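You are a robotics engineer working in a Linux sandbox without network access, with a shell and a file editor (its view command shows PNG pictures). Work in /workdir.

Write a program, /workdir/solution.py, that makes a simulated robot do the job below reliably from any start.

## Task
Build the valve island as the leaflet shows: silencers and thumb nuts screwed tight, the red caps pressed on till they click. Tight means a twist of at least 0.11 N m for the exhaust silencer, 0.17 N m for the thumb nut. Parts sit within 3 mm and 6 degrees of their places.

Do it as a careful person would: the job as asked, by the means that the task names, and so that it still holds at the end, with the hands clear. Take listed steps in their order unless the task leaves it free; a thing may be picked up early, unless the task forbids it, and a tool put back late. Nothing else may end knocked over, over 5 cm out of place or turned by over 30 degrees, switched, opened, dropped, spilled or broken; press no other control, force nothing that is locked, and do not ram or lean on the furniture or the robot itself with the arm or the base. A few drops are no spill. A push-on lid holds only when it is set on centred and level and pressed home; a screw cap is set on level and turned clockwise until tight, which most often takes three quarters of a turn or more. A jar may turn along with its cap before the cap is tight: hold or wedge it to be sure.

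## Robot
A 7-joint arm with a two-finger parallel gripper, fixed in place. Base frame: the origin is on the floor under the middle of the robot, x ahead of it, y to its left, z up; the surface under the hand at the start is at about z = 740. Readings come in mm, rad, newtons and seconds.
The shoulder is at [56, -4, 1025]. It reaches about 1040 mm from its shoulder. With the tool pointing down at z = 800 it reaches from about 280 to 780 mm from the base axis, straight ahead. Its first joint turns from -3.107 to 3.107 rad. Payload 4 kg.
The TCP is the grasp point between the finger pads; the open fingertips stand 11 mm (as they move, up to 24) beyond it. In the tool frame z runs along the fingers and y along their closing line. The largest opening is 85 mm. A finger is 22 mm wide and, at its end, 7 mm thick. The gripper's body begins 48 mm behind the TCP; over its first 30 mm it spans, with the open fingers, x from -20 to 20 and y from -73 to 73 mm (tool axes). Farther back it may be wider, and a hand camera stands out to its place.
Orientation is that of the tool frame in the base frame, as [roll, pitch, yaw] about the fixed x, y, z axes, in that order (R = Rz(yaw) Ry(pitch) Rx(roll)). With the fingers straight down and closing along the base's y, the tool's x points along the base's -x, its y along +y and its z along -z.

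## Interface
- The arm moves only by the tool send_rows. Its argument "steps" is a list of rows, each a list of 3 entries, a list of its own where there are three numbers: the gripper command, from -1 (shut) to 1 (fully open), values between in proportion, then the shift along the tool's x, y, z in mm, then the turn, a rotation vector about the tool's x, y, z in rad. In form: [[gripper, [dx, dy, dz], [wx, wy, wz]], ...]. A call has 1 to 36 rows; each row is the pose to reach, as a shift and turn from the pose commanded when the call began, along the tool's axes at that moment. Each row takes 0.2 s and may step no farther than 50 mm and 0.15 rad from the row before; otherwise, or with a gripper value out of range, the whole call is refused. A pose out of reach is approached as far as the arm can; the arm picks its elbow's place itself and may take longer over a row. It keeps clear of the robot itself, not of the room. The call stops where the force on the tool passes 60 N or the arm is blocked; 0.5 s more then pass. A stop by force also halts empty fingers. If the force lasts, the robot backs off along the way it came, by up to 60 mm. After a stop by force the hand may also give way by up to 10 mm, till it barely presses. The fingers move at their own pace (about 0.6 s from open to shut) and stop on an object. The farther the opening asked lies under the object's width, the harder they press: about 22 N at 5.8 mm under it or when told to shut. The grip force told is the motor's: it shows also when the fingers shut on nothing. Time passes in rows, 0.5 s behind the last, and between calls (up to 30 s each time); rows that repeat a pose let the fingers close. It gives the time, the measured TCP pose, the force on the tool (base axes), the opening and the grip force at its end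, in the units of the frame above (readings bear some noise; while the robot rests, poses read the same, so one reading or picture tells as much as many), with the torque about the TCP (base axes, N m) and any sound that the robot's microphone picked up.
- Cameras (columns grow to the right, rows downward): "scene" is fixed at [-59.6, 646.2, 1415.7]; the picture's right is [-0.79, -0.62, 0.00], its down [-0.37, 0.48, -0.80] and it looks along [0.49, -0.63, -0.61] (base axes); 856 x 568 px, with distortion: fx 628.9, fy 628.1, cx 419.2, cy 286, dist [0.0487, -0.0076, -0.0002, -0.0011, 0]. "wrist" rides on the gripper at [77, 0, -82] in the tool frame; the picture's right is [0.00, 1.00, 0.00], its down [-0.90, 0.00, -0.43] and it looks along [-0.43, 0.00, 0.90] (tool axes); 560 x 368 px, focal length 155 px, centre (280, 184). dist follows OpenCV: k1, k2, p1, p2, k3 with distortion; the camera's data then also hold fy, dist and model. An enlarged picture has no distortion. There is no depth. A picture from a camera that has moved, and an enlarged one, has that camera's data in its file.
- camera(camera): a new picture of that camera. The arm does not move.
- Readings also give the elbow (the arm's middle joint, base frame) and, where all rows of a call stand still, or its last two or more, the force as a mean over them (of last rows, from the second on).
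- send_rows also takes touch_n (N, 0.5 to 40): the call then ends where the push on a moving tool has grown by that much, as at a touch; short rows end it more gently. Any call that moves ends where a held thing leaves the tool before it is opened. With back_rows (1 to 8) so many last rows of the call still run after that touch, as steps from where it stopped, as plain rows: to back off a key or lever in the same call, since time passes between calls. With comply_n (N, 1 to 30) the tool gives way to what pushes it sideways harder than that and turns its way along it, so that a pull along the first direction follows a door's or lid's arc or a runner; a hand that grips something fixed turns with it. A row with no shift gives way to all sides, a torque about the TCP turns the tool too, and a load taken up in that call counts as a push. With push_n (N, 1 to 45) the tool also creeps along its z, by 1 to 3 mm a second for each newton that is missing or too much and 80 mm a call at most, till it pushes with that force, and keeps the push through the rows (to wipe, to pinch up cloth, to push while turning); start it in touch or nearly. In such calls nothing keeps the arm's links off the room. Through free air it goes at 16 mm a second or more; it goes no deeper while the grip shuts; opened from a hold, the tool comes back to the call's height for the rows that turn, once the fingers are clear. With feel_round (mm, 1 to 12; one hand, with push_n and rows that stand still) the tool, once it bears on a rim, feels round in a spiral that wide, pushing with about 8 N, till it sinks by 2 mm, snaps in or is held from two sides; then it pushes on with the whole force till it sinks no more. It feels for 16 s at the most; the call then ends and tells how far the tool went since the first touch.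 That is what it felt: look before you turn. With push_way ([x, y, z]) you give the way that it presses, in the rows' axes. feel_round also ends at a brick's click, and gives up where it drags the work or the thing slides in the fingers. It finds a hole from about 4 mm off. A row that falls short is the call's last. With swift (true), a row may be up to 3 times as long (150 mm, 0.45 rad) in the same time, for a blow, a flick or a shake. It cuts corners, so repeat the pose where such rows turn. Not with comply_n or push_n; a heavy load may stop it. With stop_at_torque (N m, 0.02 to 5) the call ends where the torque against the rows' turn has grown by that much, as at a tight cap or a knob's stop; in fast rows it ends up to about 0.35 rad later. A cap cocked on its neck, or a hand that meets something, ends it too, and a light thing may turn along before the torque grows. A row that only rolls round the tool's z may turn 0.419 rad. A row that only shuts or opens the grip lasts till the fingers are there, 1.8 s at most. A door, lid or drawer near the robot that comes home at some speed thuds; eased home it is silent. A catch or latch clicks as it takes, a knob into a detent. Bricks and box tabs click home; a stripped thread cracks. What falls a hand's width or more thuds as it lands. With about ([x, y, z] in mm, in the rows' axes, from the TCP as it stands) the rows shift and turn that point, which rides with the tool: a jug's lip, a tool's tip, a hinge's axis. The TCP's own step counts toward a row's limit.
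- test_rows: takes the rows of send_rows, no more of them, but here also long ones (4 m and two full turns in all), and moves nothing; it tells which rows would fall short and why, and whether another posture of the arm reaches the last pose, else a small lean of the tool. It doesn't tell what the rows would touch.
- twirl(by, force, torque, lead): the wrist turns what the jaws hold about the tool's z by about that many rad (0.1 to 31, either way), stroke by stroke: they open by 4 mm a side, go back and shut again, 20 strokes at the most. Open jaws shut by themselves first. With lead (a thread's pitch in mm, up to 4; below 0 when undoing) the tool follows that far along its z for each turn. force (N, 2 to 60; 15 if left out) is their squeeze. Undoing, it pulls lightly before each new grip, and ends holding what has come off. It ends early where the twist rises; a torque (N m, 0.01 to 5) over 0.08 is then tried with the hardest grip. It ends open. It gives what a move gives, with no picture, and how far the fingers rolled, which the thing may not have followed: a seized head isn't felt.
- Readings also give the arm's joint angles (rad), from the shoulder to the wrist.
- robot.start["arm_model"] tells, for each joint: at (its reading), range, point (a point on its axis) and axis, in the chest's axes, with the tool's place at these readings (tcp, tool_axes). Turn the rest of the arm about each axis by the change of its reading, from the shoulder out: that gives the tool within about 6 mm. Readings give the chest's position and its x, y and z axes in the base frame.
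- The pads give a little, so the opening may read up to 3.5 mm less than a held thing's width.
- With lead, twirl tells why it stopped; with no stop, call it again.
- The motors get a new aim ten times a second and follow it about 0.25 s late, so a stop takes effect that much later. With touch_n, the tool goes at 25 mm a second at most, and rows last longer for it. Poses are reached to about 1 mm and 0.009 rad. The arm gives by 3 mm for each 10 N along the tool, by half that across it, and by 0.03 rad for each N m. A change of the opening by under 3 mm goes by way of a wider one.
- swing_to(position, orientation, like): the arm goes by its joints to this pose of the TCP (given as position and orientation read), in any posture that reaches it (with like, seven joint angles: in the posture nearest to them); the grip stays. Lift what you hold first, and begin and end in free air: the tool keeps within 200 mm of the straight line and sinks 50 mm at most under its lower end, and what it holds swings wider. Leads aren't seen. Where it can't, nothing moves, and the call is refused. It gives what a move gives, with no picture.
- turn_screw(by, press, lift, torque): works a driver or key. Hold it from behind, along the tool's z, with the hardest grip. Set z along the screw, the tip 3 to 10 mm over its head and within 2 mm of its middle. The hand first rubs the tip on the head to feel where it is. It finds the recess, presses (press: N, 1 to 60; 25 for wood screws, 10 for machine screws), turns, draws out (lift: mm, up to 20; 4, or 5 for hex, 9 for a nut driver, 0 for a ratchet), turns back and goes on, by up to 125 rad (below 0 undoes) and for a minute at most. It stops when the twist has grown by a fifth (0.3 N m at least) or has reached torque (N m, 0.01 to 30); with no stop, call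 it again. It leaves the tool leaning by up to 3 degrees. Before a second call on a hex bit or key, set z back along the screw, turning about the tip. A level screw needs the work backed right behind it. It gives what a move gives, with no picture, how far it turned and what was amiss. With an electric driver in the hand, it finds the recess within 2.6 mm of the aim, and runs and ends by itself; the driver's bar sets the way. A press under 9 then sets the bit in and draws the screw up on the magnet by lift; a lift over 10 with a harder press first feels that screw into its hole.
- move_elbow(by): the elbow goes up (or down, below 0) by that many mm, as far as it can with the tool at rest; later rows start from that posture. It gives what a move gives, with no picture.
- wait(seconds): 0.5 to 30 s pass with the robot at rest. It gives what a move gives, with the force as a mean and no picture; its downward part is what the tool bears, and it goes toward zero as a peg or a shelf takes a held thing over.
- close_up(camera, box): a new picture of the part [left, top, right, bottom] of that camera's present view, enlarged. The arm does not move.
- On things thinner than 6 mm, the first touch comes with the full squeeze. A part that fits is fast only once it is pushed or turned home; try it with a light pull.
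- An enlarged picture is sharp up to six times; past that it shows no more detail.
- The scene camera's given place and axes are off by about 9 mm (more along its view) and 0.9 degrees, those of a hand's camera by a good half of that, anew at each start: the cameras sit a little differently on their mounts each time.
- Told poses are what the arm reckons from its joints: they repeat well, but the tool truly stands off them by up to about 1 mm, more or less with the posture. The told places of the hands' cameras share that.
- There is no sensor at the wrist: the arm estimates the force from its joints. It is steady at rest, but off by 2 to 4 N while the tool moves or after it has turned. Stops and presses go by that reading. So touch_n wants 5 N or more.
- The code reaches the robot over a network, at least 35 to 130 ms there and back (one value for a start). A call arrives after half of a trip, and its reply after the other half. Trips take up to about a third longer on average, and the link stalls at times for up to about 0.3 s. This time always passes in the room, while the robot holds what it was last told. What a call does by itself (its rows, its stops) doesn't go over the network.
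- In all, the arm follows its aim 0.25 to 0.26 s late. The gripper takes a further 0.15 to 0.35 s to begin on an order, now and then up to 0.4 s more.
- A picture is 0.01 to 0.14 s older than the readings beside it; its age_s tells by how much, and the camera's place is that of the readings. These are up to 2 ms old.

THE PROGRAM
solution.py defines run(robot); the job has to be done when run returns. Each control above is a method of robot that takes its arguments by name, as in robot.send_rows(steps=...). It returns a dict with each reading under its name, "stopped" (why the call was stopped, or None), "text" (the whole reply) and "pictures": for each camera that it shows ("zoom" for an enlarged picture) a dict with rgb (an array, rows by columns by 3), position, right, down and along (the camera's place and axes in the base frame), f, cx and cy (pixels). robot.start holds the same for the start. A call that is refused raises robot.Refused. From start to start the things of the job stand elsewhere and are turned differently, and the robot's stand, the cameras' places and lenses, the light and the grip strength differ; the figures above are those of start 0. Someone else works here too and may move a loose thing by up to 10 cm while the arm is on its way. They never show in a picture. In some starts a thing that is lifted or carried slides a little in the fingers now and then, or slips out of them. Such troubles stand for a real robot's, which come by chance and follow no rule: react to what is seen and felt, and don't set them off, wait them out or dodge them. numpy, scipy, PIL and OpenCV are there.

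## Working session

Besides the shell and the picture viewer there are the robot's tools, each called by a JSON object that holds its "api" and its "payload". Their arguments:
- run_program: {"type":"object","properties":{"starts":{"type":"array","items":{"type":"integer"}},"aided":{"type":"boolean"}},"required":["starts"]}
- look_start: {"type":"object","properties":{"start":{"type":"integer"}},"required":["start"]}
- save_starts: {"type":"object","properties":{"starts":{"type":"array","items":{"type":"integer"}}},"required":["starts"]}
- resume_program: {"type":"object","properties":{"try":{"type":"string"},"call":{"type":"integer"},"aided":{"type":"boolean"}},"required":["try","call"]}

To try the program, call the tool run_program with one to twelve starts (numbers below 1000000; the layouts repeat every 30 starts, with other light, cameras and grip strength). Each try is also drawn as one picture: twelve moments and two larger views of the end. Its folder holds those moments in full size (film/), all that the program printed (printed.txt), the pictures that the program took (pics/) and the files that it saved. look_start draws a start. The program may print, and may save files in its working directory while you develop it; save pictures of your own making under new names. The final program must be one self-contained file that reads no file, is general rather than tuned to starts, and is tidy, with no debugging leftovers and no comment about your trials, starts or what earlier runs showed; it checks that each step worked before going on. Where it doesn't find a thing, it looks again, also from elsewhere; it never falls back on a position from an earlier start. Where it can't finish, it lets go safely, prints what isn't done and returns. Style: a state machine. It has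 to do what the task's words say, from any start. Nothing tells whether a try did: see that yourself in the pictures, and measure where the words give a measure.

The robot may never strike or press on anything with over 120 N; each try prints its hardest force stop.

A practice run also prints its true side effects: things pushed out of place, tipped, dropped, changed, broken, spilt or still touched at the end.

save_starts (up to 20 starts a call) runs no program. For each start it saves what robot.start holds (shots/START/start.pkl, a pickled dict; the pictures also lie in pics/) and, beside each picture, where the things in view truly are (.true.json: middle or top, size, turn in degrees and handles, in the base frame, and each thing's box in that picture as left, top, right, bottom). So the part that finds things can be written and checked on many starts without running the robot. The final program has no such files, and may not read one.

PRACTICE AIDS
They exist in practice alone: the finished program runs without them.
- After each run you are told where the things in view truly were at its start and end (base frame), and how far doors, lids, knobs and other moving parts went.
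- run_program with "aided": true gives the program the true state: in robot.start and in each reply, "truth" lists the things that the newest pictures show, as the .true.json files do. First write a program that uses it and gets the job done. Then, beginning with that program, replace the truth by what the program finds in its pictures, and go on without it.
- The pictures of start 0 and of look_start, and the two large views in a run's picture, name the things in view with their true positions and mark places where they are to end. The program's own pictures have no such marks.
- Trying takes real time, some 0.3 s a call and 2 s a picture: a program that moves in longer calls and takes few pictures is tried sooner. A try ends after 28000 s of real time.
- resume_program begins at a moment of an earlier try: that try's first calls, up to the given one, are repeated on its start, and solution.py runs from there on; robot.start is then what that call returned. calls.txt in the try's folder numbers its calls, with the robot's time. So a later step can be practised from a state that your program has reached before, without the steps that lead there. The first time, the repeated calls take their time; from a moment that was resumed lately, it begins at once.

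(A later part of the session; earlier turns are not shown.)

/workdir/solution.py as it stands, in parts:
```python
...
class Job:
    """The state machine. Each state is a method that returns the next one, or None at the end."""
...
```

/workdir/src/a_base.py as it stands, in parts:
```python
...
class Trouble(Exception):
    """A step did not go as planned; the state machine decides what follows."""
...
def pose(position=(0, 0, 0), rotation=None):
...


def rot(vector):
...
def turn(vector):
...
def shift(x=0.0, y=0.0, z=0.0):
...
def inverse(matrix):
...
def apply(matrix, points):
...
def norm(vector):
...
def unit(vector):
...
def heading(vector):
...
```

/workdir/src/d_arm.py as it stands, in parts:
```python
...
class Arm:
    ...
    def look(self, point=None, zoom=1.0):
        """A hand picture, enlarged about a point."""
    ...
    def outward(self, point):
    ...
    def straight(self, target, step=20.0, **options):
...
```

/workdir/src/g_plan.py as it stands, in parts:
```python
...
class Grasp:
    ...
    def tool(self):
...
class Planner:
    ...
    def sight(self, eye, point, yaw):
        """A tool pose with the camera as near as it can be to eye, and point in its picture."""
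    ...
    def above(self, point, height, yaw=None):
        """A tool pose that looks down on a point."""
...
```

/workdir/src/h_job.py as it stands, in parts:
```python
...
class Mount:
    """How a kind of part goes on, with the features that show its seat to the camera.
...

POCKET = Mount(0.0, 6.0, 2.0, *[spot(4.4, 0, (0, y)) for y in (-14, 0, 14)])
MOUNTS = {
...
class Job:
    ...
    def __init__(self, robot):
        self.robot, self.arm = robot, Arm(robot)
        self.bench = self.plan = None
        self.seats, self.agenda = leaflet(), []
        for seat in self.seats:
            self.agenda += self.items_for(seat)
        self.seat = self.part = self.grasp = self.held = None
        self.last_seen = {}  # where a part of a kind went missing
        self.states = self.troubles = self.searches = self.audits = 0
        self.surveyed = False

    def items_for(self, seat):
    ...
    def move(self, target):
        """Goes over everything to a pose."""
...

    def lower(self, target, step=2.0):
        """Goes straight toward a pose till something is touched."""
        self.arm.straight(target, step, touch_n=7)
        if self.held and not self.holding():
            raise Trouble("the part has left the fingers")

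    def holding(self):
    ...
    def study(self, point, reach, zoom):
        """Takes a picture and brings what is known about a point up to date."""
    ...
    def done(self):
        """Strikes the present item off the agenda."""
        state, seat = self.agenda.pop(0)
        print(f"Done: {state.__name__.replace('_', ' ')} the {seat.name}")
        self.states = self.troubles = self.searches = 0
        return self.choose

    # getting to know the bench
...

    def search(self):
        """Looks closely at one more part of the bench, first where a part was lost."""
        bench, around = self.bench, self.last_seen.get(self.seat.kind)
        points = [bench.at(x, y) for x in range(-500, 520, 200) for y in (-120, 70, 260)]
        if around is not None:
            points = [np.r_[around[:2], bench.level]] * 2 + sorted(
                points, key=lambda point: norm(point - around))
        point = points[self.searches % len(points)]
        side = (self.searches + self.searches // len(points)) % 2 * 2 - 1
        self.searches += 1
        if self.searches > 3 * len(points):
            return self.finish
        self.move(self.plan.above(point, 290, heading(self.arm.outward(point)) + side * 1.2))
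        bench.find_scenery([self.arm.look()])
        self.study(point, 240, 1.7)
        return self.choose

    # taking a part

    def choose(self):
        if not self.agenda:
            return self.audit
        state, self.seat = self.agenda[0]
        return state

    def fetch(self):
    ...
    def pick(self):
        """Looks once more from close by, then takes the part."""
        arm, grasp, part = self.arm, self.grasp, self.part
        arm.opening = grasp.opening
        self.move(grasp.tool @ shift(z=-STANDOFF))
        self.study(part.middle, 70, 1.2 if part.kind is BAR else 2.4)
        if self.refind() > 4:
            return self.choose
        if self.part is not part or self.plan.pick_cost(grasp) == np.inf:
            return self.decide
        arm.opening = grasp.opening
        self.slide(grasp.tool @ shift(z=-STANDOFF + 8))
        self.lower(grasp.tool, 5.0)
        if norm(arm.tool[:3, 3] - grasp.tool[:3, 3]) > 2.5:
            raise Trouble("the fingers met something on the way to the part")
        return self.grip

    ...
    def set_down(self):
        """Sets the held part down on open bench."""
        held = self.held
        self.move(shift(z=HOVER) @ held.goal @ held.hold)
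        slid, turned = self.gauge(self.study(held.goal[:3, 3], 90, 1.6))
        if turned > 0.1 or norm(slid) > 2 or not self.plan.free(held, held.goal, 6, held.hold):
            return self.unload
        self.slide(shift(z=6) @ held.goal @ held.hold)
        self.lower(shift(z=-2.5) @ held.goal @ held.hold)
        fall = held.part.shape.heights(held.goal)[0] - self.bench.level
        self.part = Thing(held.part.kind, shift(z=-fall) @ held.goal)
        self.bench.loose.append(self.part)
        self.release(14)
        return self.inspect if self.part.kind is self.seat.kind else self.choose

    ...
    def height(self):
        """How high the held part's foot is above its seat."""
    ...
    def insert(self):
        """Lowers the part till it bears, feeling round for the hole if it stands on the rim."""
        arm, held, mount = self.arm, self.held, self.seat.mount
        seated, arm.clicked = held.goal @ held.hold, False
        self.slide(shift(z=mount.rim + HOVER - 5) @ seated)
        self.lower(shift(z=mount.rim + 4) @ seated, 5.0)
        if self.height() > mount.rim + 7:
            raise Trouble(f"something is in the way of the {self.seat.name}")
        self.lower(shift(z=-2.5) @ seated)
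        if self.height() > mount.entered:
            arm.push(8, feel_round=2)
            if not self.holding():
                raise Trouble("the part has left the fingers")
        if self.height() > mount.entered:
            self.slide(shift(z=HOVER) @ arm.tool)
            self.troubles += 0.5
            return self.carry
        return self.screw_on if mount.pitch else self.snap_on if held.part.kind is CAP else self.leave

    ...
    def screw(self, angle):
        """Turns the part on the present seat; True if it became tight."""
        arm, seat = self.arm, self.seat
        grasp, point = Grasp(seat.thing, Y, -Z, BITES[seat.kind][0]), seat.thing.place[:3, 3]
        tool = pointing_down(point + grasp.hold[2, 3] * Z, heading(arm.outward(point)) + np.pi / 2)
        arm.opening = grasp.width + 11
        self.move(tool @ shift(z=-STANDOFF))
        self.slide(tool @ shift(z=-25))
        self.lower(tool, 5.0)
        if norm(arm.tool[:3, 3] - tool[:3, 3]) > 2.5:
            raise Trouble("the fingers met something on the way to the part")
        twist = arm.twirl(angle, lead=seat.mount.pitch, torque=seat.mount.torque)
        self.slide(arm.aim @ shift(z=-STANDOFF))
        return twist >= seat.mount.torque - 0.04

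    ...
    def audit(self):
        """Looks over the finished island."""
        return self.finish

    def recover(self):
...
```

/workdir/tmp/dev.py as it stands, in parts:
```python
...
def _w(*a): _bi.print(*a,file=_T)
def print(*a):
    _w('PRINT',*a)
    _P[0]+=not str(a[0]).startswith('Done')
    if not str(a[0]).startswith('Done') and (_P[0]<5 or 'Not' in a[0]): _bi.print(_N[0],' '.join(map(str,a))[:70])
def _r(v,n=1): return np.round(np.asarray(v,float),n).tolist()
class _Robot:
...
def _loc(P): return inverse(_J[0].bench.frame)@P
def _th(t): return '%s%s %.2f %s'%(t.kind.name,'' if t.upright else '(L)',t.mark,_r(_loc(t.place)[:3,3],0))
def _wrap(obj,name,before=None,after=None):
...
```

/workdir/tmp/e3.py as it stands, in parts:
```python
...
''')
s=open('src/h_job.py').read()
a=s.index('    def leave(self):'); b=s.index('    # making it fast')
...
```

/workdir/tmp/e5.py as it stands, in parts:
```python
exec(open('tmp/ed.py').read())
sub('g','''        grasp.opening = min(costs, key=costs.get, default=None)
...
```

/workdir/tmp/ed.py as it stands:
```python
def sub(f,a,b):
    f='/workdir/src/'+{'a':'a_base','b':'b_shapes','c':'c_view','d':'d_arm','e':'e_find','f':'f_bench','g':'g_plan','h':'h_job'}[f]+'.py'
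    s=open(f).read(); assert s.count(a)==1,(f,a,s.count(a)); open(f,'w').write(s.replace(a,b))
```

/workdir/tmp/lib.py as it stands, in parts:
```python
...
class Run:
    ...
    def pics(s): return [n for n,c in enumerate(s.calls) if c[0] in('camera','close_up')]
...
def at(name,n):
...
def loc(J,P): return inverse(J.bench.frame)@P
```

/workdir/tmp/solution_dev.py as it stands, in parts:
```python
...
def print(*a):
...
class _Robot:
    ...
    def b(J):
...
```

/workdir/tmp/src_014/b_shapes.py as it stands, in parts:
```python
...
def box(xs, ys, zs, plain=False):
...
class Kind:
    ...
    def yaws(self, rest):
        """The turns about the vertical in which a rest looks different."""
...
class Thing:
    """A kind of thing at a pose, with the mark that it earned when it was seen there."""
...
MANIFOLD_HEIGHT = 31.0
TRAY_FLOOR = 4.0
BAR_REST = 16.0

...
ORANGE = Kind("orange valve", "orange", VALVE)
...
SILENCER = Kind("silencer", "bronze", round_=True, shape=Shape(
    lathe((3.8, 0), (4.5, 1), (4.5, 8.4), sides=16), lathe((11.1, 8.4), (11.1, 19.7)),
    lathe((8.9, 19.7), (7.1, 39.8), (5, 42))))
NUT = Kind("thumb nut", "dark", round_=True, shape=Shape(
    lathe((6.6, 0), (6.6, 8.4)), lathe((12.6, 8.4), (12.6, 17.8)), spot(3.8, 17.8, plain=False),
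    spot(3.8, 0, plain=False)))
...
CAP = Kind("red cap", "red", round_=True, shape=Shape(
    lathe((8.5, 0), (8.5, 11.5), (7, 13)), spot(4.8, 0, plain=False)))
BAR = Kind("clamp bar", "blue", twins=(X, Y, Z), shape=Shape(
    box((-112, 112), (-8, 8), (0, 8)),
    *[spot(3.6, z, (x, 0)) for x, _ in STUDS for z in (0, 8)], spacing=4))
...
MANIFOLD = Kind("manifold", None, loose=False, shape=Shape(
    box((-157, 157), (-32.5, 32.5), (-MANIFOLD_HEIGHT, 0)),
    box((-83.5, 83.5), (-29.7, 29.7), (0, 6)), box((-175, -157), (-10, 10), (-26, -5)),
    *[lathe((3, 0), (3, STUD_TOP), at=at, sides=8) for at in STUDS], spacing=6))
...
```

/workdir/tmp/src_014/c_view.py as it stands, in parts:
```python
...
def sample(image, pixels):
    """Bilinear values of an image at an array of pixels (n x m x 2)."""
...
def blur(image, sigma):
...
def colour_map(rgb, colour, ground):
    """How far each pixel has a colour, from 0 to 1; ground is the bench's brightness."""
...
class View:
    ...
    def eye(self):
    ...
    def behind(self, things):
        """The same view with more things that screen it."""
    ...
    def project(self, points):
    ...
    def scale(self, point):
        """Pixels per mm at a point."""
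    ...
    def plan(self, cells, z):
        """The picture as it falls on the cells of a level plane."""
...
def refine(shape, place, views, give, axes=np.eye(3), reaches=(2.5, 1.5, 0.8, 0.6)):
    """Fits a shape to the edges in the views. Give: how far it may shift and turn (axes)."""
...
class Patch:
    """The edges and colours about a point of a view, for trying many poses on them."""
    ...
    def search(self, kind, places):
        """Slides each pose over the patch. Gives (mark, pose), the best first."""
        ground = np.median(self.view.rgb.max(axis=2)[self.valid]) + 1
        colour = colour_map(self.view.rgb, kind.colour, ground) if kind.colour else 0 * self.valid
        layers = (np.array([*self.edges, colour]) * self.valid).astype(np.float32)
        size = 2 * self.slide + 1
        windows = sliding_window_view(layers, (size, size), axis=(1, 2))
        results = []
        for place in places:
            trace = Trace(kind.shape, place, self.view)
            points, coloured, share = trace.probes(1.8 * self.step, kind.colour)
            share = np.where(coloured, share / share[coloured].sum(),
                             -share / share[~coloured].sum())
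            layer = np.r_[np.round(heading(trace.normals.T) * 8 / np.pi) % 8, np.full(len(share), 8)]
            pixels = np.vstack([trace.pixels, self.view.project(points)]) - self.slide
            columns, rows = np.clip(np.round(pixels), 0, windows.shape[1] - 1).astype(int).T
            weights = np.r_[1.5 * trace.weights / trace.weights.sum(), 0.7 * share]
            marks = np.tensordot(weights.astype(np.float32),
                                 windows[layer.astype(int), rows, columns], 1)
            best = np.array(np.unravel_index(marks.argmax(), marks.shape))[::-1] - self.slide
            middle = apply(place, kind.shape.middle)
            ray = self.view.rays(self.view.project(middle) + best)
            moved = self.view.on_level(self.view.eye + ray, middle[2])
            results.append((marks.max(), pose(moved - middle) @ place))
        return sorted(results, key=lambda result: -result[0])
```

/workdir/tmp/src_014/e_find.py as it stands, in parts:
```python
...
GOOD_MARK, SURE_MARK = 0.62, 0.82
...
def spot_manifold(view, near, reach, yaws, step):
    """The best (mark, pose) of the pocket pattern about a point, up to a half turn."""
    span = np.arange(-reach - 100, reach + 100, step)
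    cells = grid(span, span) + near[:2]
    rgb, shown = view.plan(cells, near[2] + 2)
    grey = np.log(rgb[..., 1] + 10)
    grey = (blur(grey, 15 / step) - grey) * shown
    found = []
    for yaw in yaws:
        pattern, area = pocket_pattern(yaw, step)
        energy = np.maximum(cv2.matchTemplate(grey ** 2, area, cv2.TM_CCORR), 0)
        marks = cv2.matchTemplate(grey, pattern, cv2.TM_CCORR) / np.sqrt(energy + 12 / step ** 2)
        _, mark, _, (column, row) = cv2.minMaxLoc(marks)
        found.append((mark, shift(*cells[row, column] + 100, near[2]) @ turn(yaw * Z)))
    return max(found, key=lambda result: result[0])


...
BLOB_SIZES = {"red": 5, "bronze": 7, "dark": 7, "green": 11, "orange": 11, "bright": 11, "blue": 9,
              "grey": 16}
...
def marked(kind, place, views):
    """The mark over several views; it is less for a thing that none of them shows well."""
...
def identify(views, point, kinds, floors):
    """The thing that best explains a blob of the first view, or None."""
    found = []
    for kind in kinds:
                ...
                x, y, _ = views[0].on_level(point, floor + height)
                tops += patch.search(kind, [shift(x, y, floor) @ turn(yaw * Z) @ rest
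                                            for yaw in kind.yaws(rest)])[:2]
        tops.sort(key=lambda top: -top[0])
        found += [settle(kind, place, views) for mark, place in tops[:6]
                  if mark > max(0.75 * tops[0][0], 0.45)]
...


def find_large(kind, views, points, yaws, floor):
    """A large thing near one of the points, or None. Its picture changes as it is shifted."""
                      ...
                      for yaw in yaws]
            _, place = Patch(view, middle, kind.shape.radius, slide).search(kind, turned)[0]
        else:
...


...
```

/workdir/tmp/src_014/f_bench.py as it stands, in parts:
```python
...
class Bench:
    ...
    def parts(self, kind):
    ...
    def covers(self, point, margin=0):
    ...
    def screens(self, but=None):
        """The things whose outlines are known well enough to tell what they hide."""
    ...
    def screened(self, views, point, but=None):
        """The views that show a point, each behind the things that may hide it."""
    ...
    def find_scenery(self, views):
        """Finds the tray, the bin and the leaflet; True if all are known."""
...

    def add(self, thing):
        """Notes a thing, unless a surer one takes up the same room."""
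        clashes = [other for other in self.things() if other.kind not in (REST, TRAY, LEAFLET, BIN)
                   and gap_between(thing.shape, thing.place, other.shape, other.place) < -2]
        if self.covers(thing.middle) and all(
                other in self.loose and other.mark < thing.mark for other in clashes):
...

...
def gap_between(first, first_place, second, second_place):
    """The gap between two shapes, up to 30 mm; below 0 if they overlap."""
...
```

```bash
cd /workdir && cat > tmp/e1.py <<'E'
exec(open('tmp/ed.py').read())
# --- lower with a second try
sub('h','''    def lower(self, target, step=2.0):
        """Goes straight toward a pose till something is touched."""
        self.arm.straight(target, step, touch_n=7)
        if self.held and not self.holding():
            raise Trouble("the part has left the fingers")
''','''    def lower(self, target, step=2.0, slack=np.inf):
        """Goes straight toward a pose till it touches, which must be within slack of the pose.

        The force reading is noisy in motion, so an earlier touch is felt for a second time."""
        for _ in range(2):
            self.arm.straight(target, step, touch_n=7)
            if self.held and not self.holding():
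                raise Trouble("the part has left the fingers")
            if norm(self.arm.tool[:3, 3] - target[:3, 3]) < slack:
                return
        raise Trouble("something is in the way")
''')
sub('h','''        self.lower(grasp.tool, 5.0)
        if norm(arm.tool[:3, 3] - grasp.tool[:3, 3]) > 2.5:
            raise Trouble("the fingers met something on the way to the part")
''','''        self.lower(grasp.tool, 5.0, slack=2.5)
''')
sub('h','''        self.lower(tool, 5.0)
        if norm(arm.tool[:3, 3] - tool[:3, 3]) > 2.5:
            raise Trouble("the fingers met something on the way to the part")
''','''        self.lower(tool, 5.0, slack=2.5)
''')
sub('h','''        self.lower(shift(z=mount.rim + 4) @ seated, 5.0)
        if self.height() > mount.rim + 7:
            raise Trouble(f"something is in the way of the {self.seat.name}")
''','''        self.lower(shift(z=mount.rim + 4) @ seated, 5.0, slack=3.5)
''')
sub('h','''self.lower(shift(z=-2.5) @ held.goal @ held.hold)''','''self.lower(shift(z=-2.5) @ held.goal @ held.hold, slack=9.0)''')
# --- audit
sub('h','''        """Looks over the finished island."""
        return self.finish
''','''        """Checks once more that the parts which hold the others on are all in place."""
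        if self.audited:
            return self.finish
        self.audited = True
        self.agenda = [(self.check, seat) for seat in self.seats if seat.kind in (SILENCER, NUT, CAP)]
        self.move(self.plan.above(self.bench.at(0, 0, 80), 200, heading(self.bench.frame[:, 1])))
        return self.choose
''')
sub('h','''        self.states = self.troubles = self.searches = self.audits = 0
        self.surveyed = False
''','''        self.states = self.troubles = self.searches = 0
        self.surveyed = self.audited = False
''')
# --- search from three sides
s=open('src/h_job.py').read(); a=s.index('    def search(self):'); b=s.index('    # taking a part')
s=s[:a]+'''    def search(self):
        """Looks from three sides at one more part of the bench, first where a part was lost."""
        bench, kind, views = self.bench, self.seat.kind, []
        around = self.last_seen.get(kind)
        points = [bench.at(x, y) for x in range(-500, 520, 200) for y in (-120, 70, 260)]
        if around is not None:
            points += [np.r_[around[:2], bench.level], bench.at(-90, 0), bench.at(90, 0)]
            points.sort(key=lambda point: norm(point - around))
        if self.searches >= 2 * len(points):
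            return self.finish
        lap, index = divmod(self.searches, len(points))
        point = points[index]
        self.searches += 1
        for spin in np.array([-2.0, 0.0, 2.0]) * np.copysign(1 - 0.3 * lap, -self.arm.joints[6]):
            yaw = heading(self.arm.outward(point)) + spin
            self.move(self.plan.sight(point + rot(yaw * Z) @ (90, 0, 260), point, yaw))
            if not bench.find_scenery([]):
                bench.find_scenery([self.arm.look()])
            views.append(self.study(point + 20 * Z, 240, 1.8))
            if bench.parts(kind):
                return self.choose
        bench.find_askew(kind, views, point)
        return self.choose

'''+s[b:]
open('src/h_job.py','w').write(s)
sub('c','''        """Slides each pose over the patch. Gives (mark, pose), the best first."""''','''        """Slides each pose over the patch to where it fits best. Gives their (mark, pose)."""''')
sub('c','''        return sorted(results, key=lambda result: -result[0])
''','''        return results


def ranked(results):
    """The (mark, pose) results, the best first."""
    return sorted(results, key=lambda result: -result[0])
''')
sub('e','''                tops += patch.search(kind, [shift(x, y, floor) @ turn(yaw * Z) @ rest
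                                            for yaw in kind.yaws(rest)])[:2]
        tops.sort(key=lambda top: -top[0])
''','''                tops += ranked(patch.search(kind, [shift(x, y, floor) @ turn(yaw * Z) @ rest
                                                   for yaw in kind.yaws(rest)]))[:2]
        tops = ranked(tops)
''')
sub('e','''            _, place = Patch(view, middle, kind.shape.radius, slide).search(kind, turned)[0]''','''            _, place = ranked(Patch(view, middle, kind.shape.radius, slide).search(kind, turned))[0]''')
sub('e','''    return max(found, key=lambda result: result[0])
''','''    return ranked(found)[0]
''')
sub('e','''def find_large(''','''def clumps(views, colour, middle):
    """The points above a spot at which all the views show a colour that no screen accounts for."""
    span = np.arange(-130, 131, 4)
    points = middle + np.array(list(product(span, span, range(6, 110, 4)))).reshape(len(span), -1, 3)
    votes = 1.0
    for view in views:
        layer = colour_map(view.rgb, colour, np.median(view.rgb.max(axis=2)) + 1).astype(np.float32)
        for shape, place in view.screens:
            for solid in shape.solids:
                corners = np.clip(view.project(apply(place, solid.corners)), -1e4, 1e4)
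                cv2.fillConvexPoly(layer, cv2.convexHull(np.int32(corners)), 0)
        layer = blur(layer, 0.7 * BLOB_SIZES[colour] * view.scale(middle))
        votes = votes * (0.1 + sample(layer, view.project(points)))
    votes, points = votes.ravel(), points.reshape(-1, 3)
    for _ in range(3):
        if votes.max() > 0.3 ** len(views):
            point = points[votes.argmax()]
            votes[norm((points - point) * (1, 1, 0.4)) < 25] = 0
            yield point


def crossing(views, points):
    """The point nearest to the rays of the views through their points."""
    rays = [unit(point - view.eye) for view, point in zip(views, points)]
    across = [np.eye(3) - np.outer(ray, ray) for ray in rays]
    return np.linalg.solve(sum(across), sum(a @ view.eye for a, view in zip(across, views)))


def identify_askew(views, point, kind):
    """The pose near a point, turned in any way, in which the views show a kind of thing best."""
    shape, size = kind.shape, max(kind.shape.radius / 40, 1)
    patches = [Patch(view, point, shape.radius, 0.7 * shape.radius + 4) for view in views]
    turns = Rotation.random(300 if kind.round else 2500, random_state=0).as_matrix()
    places = [pose(point, rotation) @ pose(-shape.middle) for rotation in turns]
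    places = [place for _, place in ranked(patches[0].search(kind, places))[:200]]
    found = []
    for fits in zip(*(patch.search(kind, places) for patch in patches)):
        middle = crossing(views, [apply(place, shape.middle) for _, place in fits])
        found.append((sum(mark for mark, _ in fits),
                      pose(middle, fits[0][1][:3, :3]) @ pose(-shape.middle)))
    fits = [refine(shape, place, views, (3, 3, 5, 0.2, 0.2, 0.2),
                   reaches=(3 * size, 2 * size, 2, 1.3, 0.8)) for _, place in ranked(found)[:12]]
    return max((Thing(kind, place, marked(kind, place, views)) for place in fits),
               key=lambda thing: thing.mark)


def find_large(''')
sub('f','''    def add(self, thing):''','''    def find_askew(self, kind, views, middle):
        """Looks about a point for a part that leans on something or lies on top of it."""
        alike = [thing for thing in self.screens() if thing.kind.colour == kind.colour]
        for point in clumps([view.behind(alike) for view in views], kind.colour, middle):
            near = self.screened(views, point)
            if len(near) > 1 and self.covers(point) and not self.parts(kind):
                thing = identify_askew(near, point, kind)
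                if thing.mark > GOOD_MARK:
                    self.add(thing)

    def add(self, thing):''')
sub('f','''                   and gap_between(thing.shape, thing.place, other.shape, other.place) < -2]''','''                   and gap_between(thing.shape, thing.place, other.shape, other.place)
                   < -2 - POCKET_DEPTH * (other.kind is MANIFOLD)]''')
sub('b','''TRAY_FLOOR = 4.0
''','''POCKET_DEPTH = 6.0
TRAY_FLOOR = 4.0
''')
sub('b','''box((-83.5, 83.5), (-29.7, 29.7), (0, 6)), box(''','''box((-83.5, 83.5), (-29.7, 29.7), (0, POCKET_DEPTH)), box(''')
sub('h','POCKET = Mount(0.0, 6.0,','POCKET = Mount(0.0, POCKET_DEPTH,')
E
python3 tmp/e1.py; cat > tmp/t.py <<'E'
exec(open('tmp/lib.py').read())
R,J=at('014_start9',330); b=J.bench
P=[n for n in R.pics() if 284<n<340]; print(P)
V=[R.view(n) for n in (307,310)]
ims=[]
for kind,x in ((NUT,101),(ORANGE,70),(BAR,0),(SILENCER,140)):
    t=next(t for t in b.fitted if t.kind is kind and abs(loc(J,t.place)[0,3]-x)<5); b.fitted.remove(t); t0=time.time()
    alike=[u for u in b.screens() if u.kind.colour==kind.colour]
    print(kind.name,[apply(inverse(b.frame),p).round(0) for p in clumps([v.behind(alike) for v in V],kind.colour,b.at(90,0))],'%.1f'%(time.time()-t0))
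    b.loose=[]; b.find_askew(kind,V,b.at(90,0)); print([(u.mark,(inverse(t.place)@u.place)[:3,2:].T.round(2).tolist()) for u in b.loose],'%.1f'%(time.time()-t0))
    b.fitted.append(t)
E
python3 tmp/t.py
```

```text
[285, 288, 296, 299, 307, 310, 319, 322, 331, 335, 337, 339]
thumb nut [array([100., -18.,  43.]), array([ 56.,   2., -25.]), array([ 68.,  42., -21.])] 0.1
[(np.float64(0.9307999104897733), [[-0.07, 0.02, 1.0], [0.69, -0.03, 0.32]])] 1.7
orange valve [array([68., 14., 11.]), array([ 48.,  26., -25.]), array([ 24.,  18., -25.])] 0.2
[] 4.7
clamp bar [array([ 24., -10.,  -9.]), array([ 44., -14.,  31.]), array([ -0.,  -6., -25.])] 0.1
[] 0.2
silencer [array([140.,  10.,   7.]), array([112.,   6.,  67.]), array([148.,  -2.,  63.])] 0.1
[] 4.3
```

```bash
cd /workdir && cat > tmp/inject.py <<'E'
# ---- dev only: lets parts fall over the manifold, to practise the recovery
_old_get=_Robot.__getattr__; _I=dict(n=0,rng=None,per={},state=None)
def _get(s,name):
    call=_old_get(s,name)
    if name!='send_rows': return call
    def send(**k):
        J=_J[0]
        if _I['rng'] is None:
            _I['rng']=np.random.default_rng(int(abs(sum(s.start['position']))*10)+SEED); _I['k0']=_I['rng'].integers(*FIRST)
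        st=k['steps']
        if J and J.held and _I['state']=='carry' and len(st)>6 and len(k)==1 and J.seats.index(J.seat)>=_I['k0'] and _I['per'].get(J.seat.name,0)<1:
            P=[_loc(J.arm.aim@pose(r[1]))[:3,3] for r in st]; ks=[i for i,p in enumerate(P) if abs(p[0])<150 and abs(p[1])<50 and i>1]
            if ks:
                i=int(_I['rng'].choice(ks)); _I['per'][J.seat.name]=1; _I['n']+=1; g=float(min(2*(J.held.width+8)/85-1,1))
                _w('INJECT',J.seat.name,_r(P[i],0))
                rows=[[g if j>=i-1 else r[0],r[1],r[2]] for j,r in enumerate((st+[st[-1]]*2)[:i+2])]
                call(steps=rows); rep=call(steps=[[-1,[0,0,0],[0,0,0]]]); rep['stopped']='the held thing left the tool (injected)'; return rep
        return call(**k)
    return send
_Robot.__getattr__=_get
for _n in 'carry set_down insert recover'.split(): _wrap(Job,_n,(lambda n: lambda J:_I.__setitem__('state',n))(_n))
_search,_fetch=Job.search,Job.fetch
def search(J): return J.finish if J.searches>=5 else _search(J)
def fetch(J): return J.finish if _I['n']>=MOST and J.seat.name not in _I['per'] else _fetch(J)
Job.search,Job.fetch=search,fetch
_wrap(None,'identify_askew',after=lambda o,v,p,k:_w('  ASKEW',_r(apply(inverse(_J[0].bench.frame),p),0),len(v),_th(o),'up %.2f'%o.place[2,2]))
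SEED,FIRST,MOST=0,(0,15),4
E
cat > build.sh <<'E'
#!/bin/bash
cd /workdir; cat src/[a-z]_*.py > solution.py
[ -n "$1" ] && cat tmp/dev.py >> solution.py
[ "$1" = inject ] && cat tmp/inject.py >> solution.py
python3 -m py_compile solution.py && wc -l solution.py
E
sed -i "s/_P\[0\]<5 or 'Not' in a\[0\]): _bi.print(_N\[0\],' '.join(map(str,a))\[:70\])/_P[0]<3 or 'Not' in a[0]): _bi.print(_N[0],' '.join(map(str,a))[:50])/" tmp/dev.py; ./build.sh inject
```

```text
2110 solution.py
```

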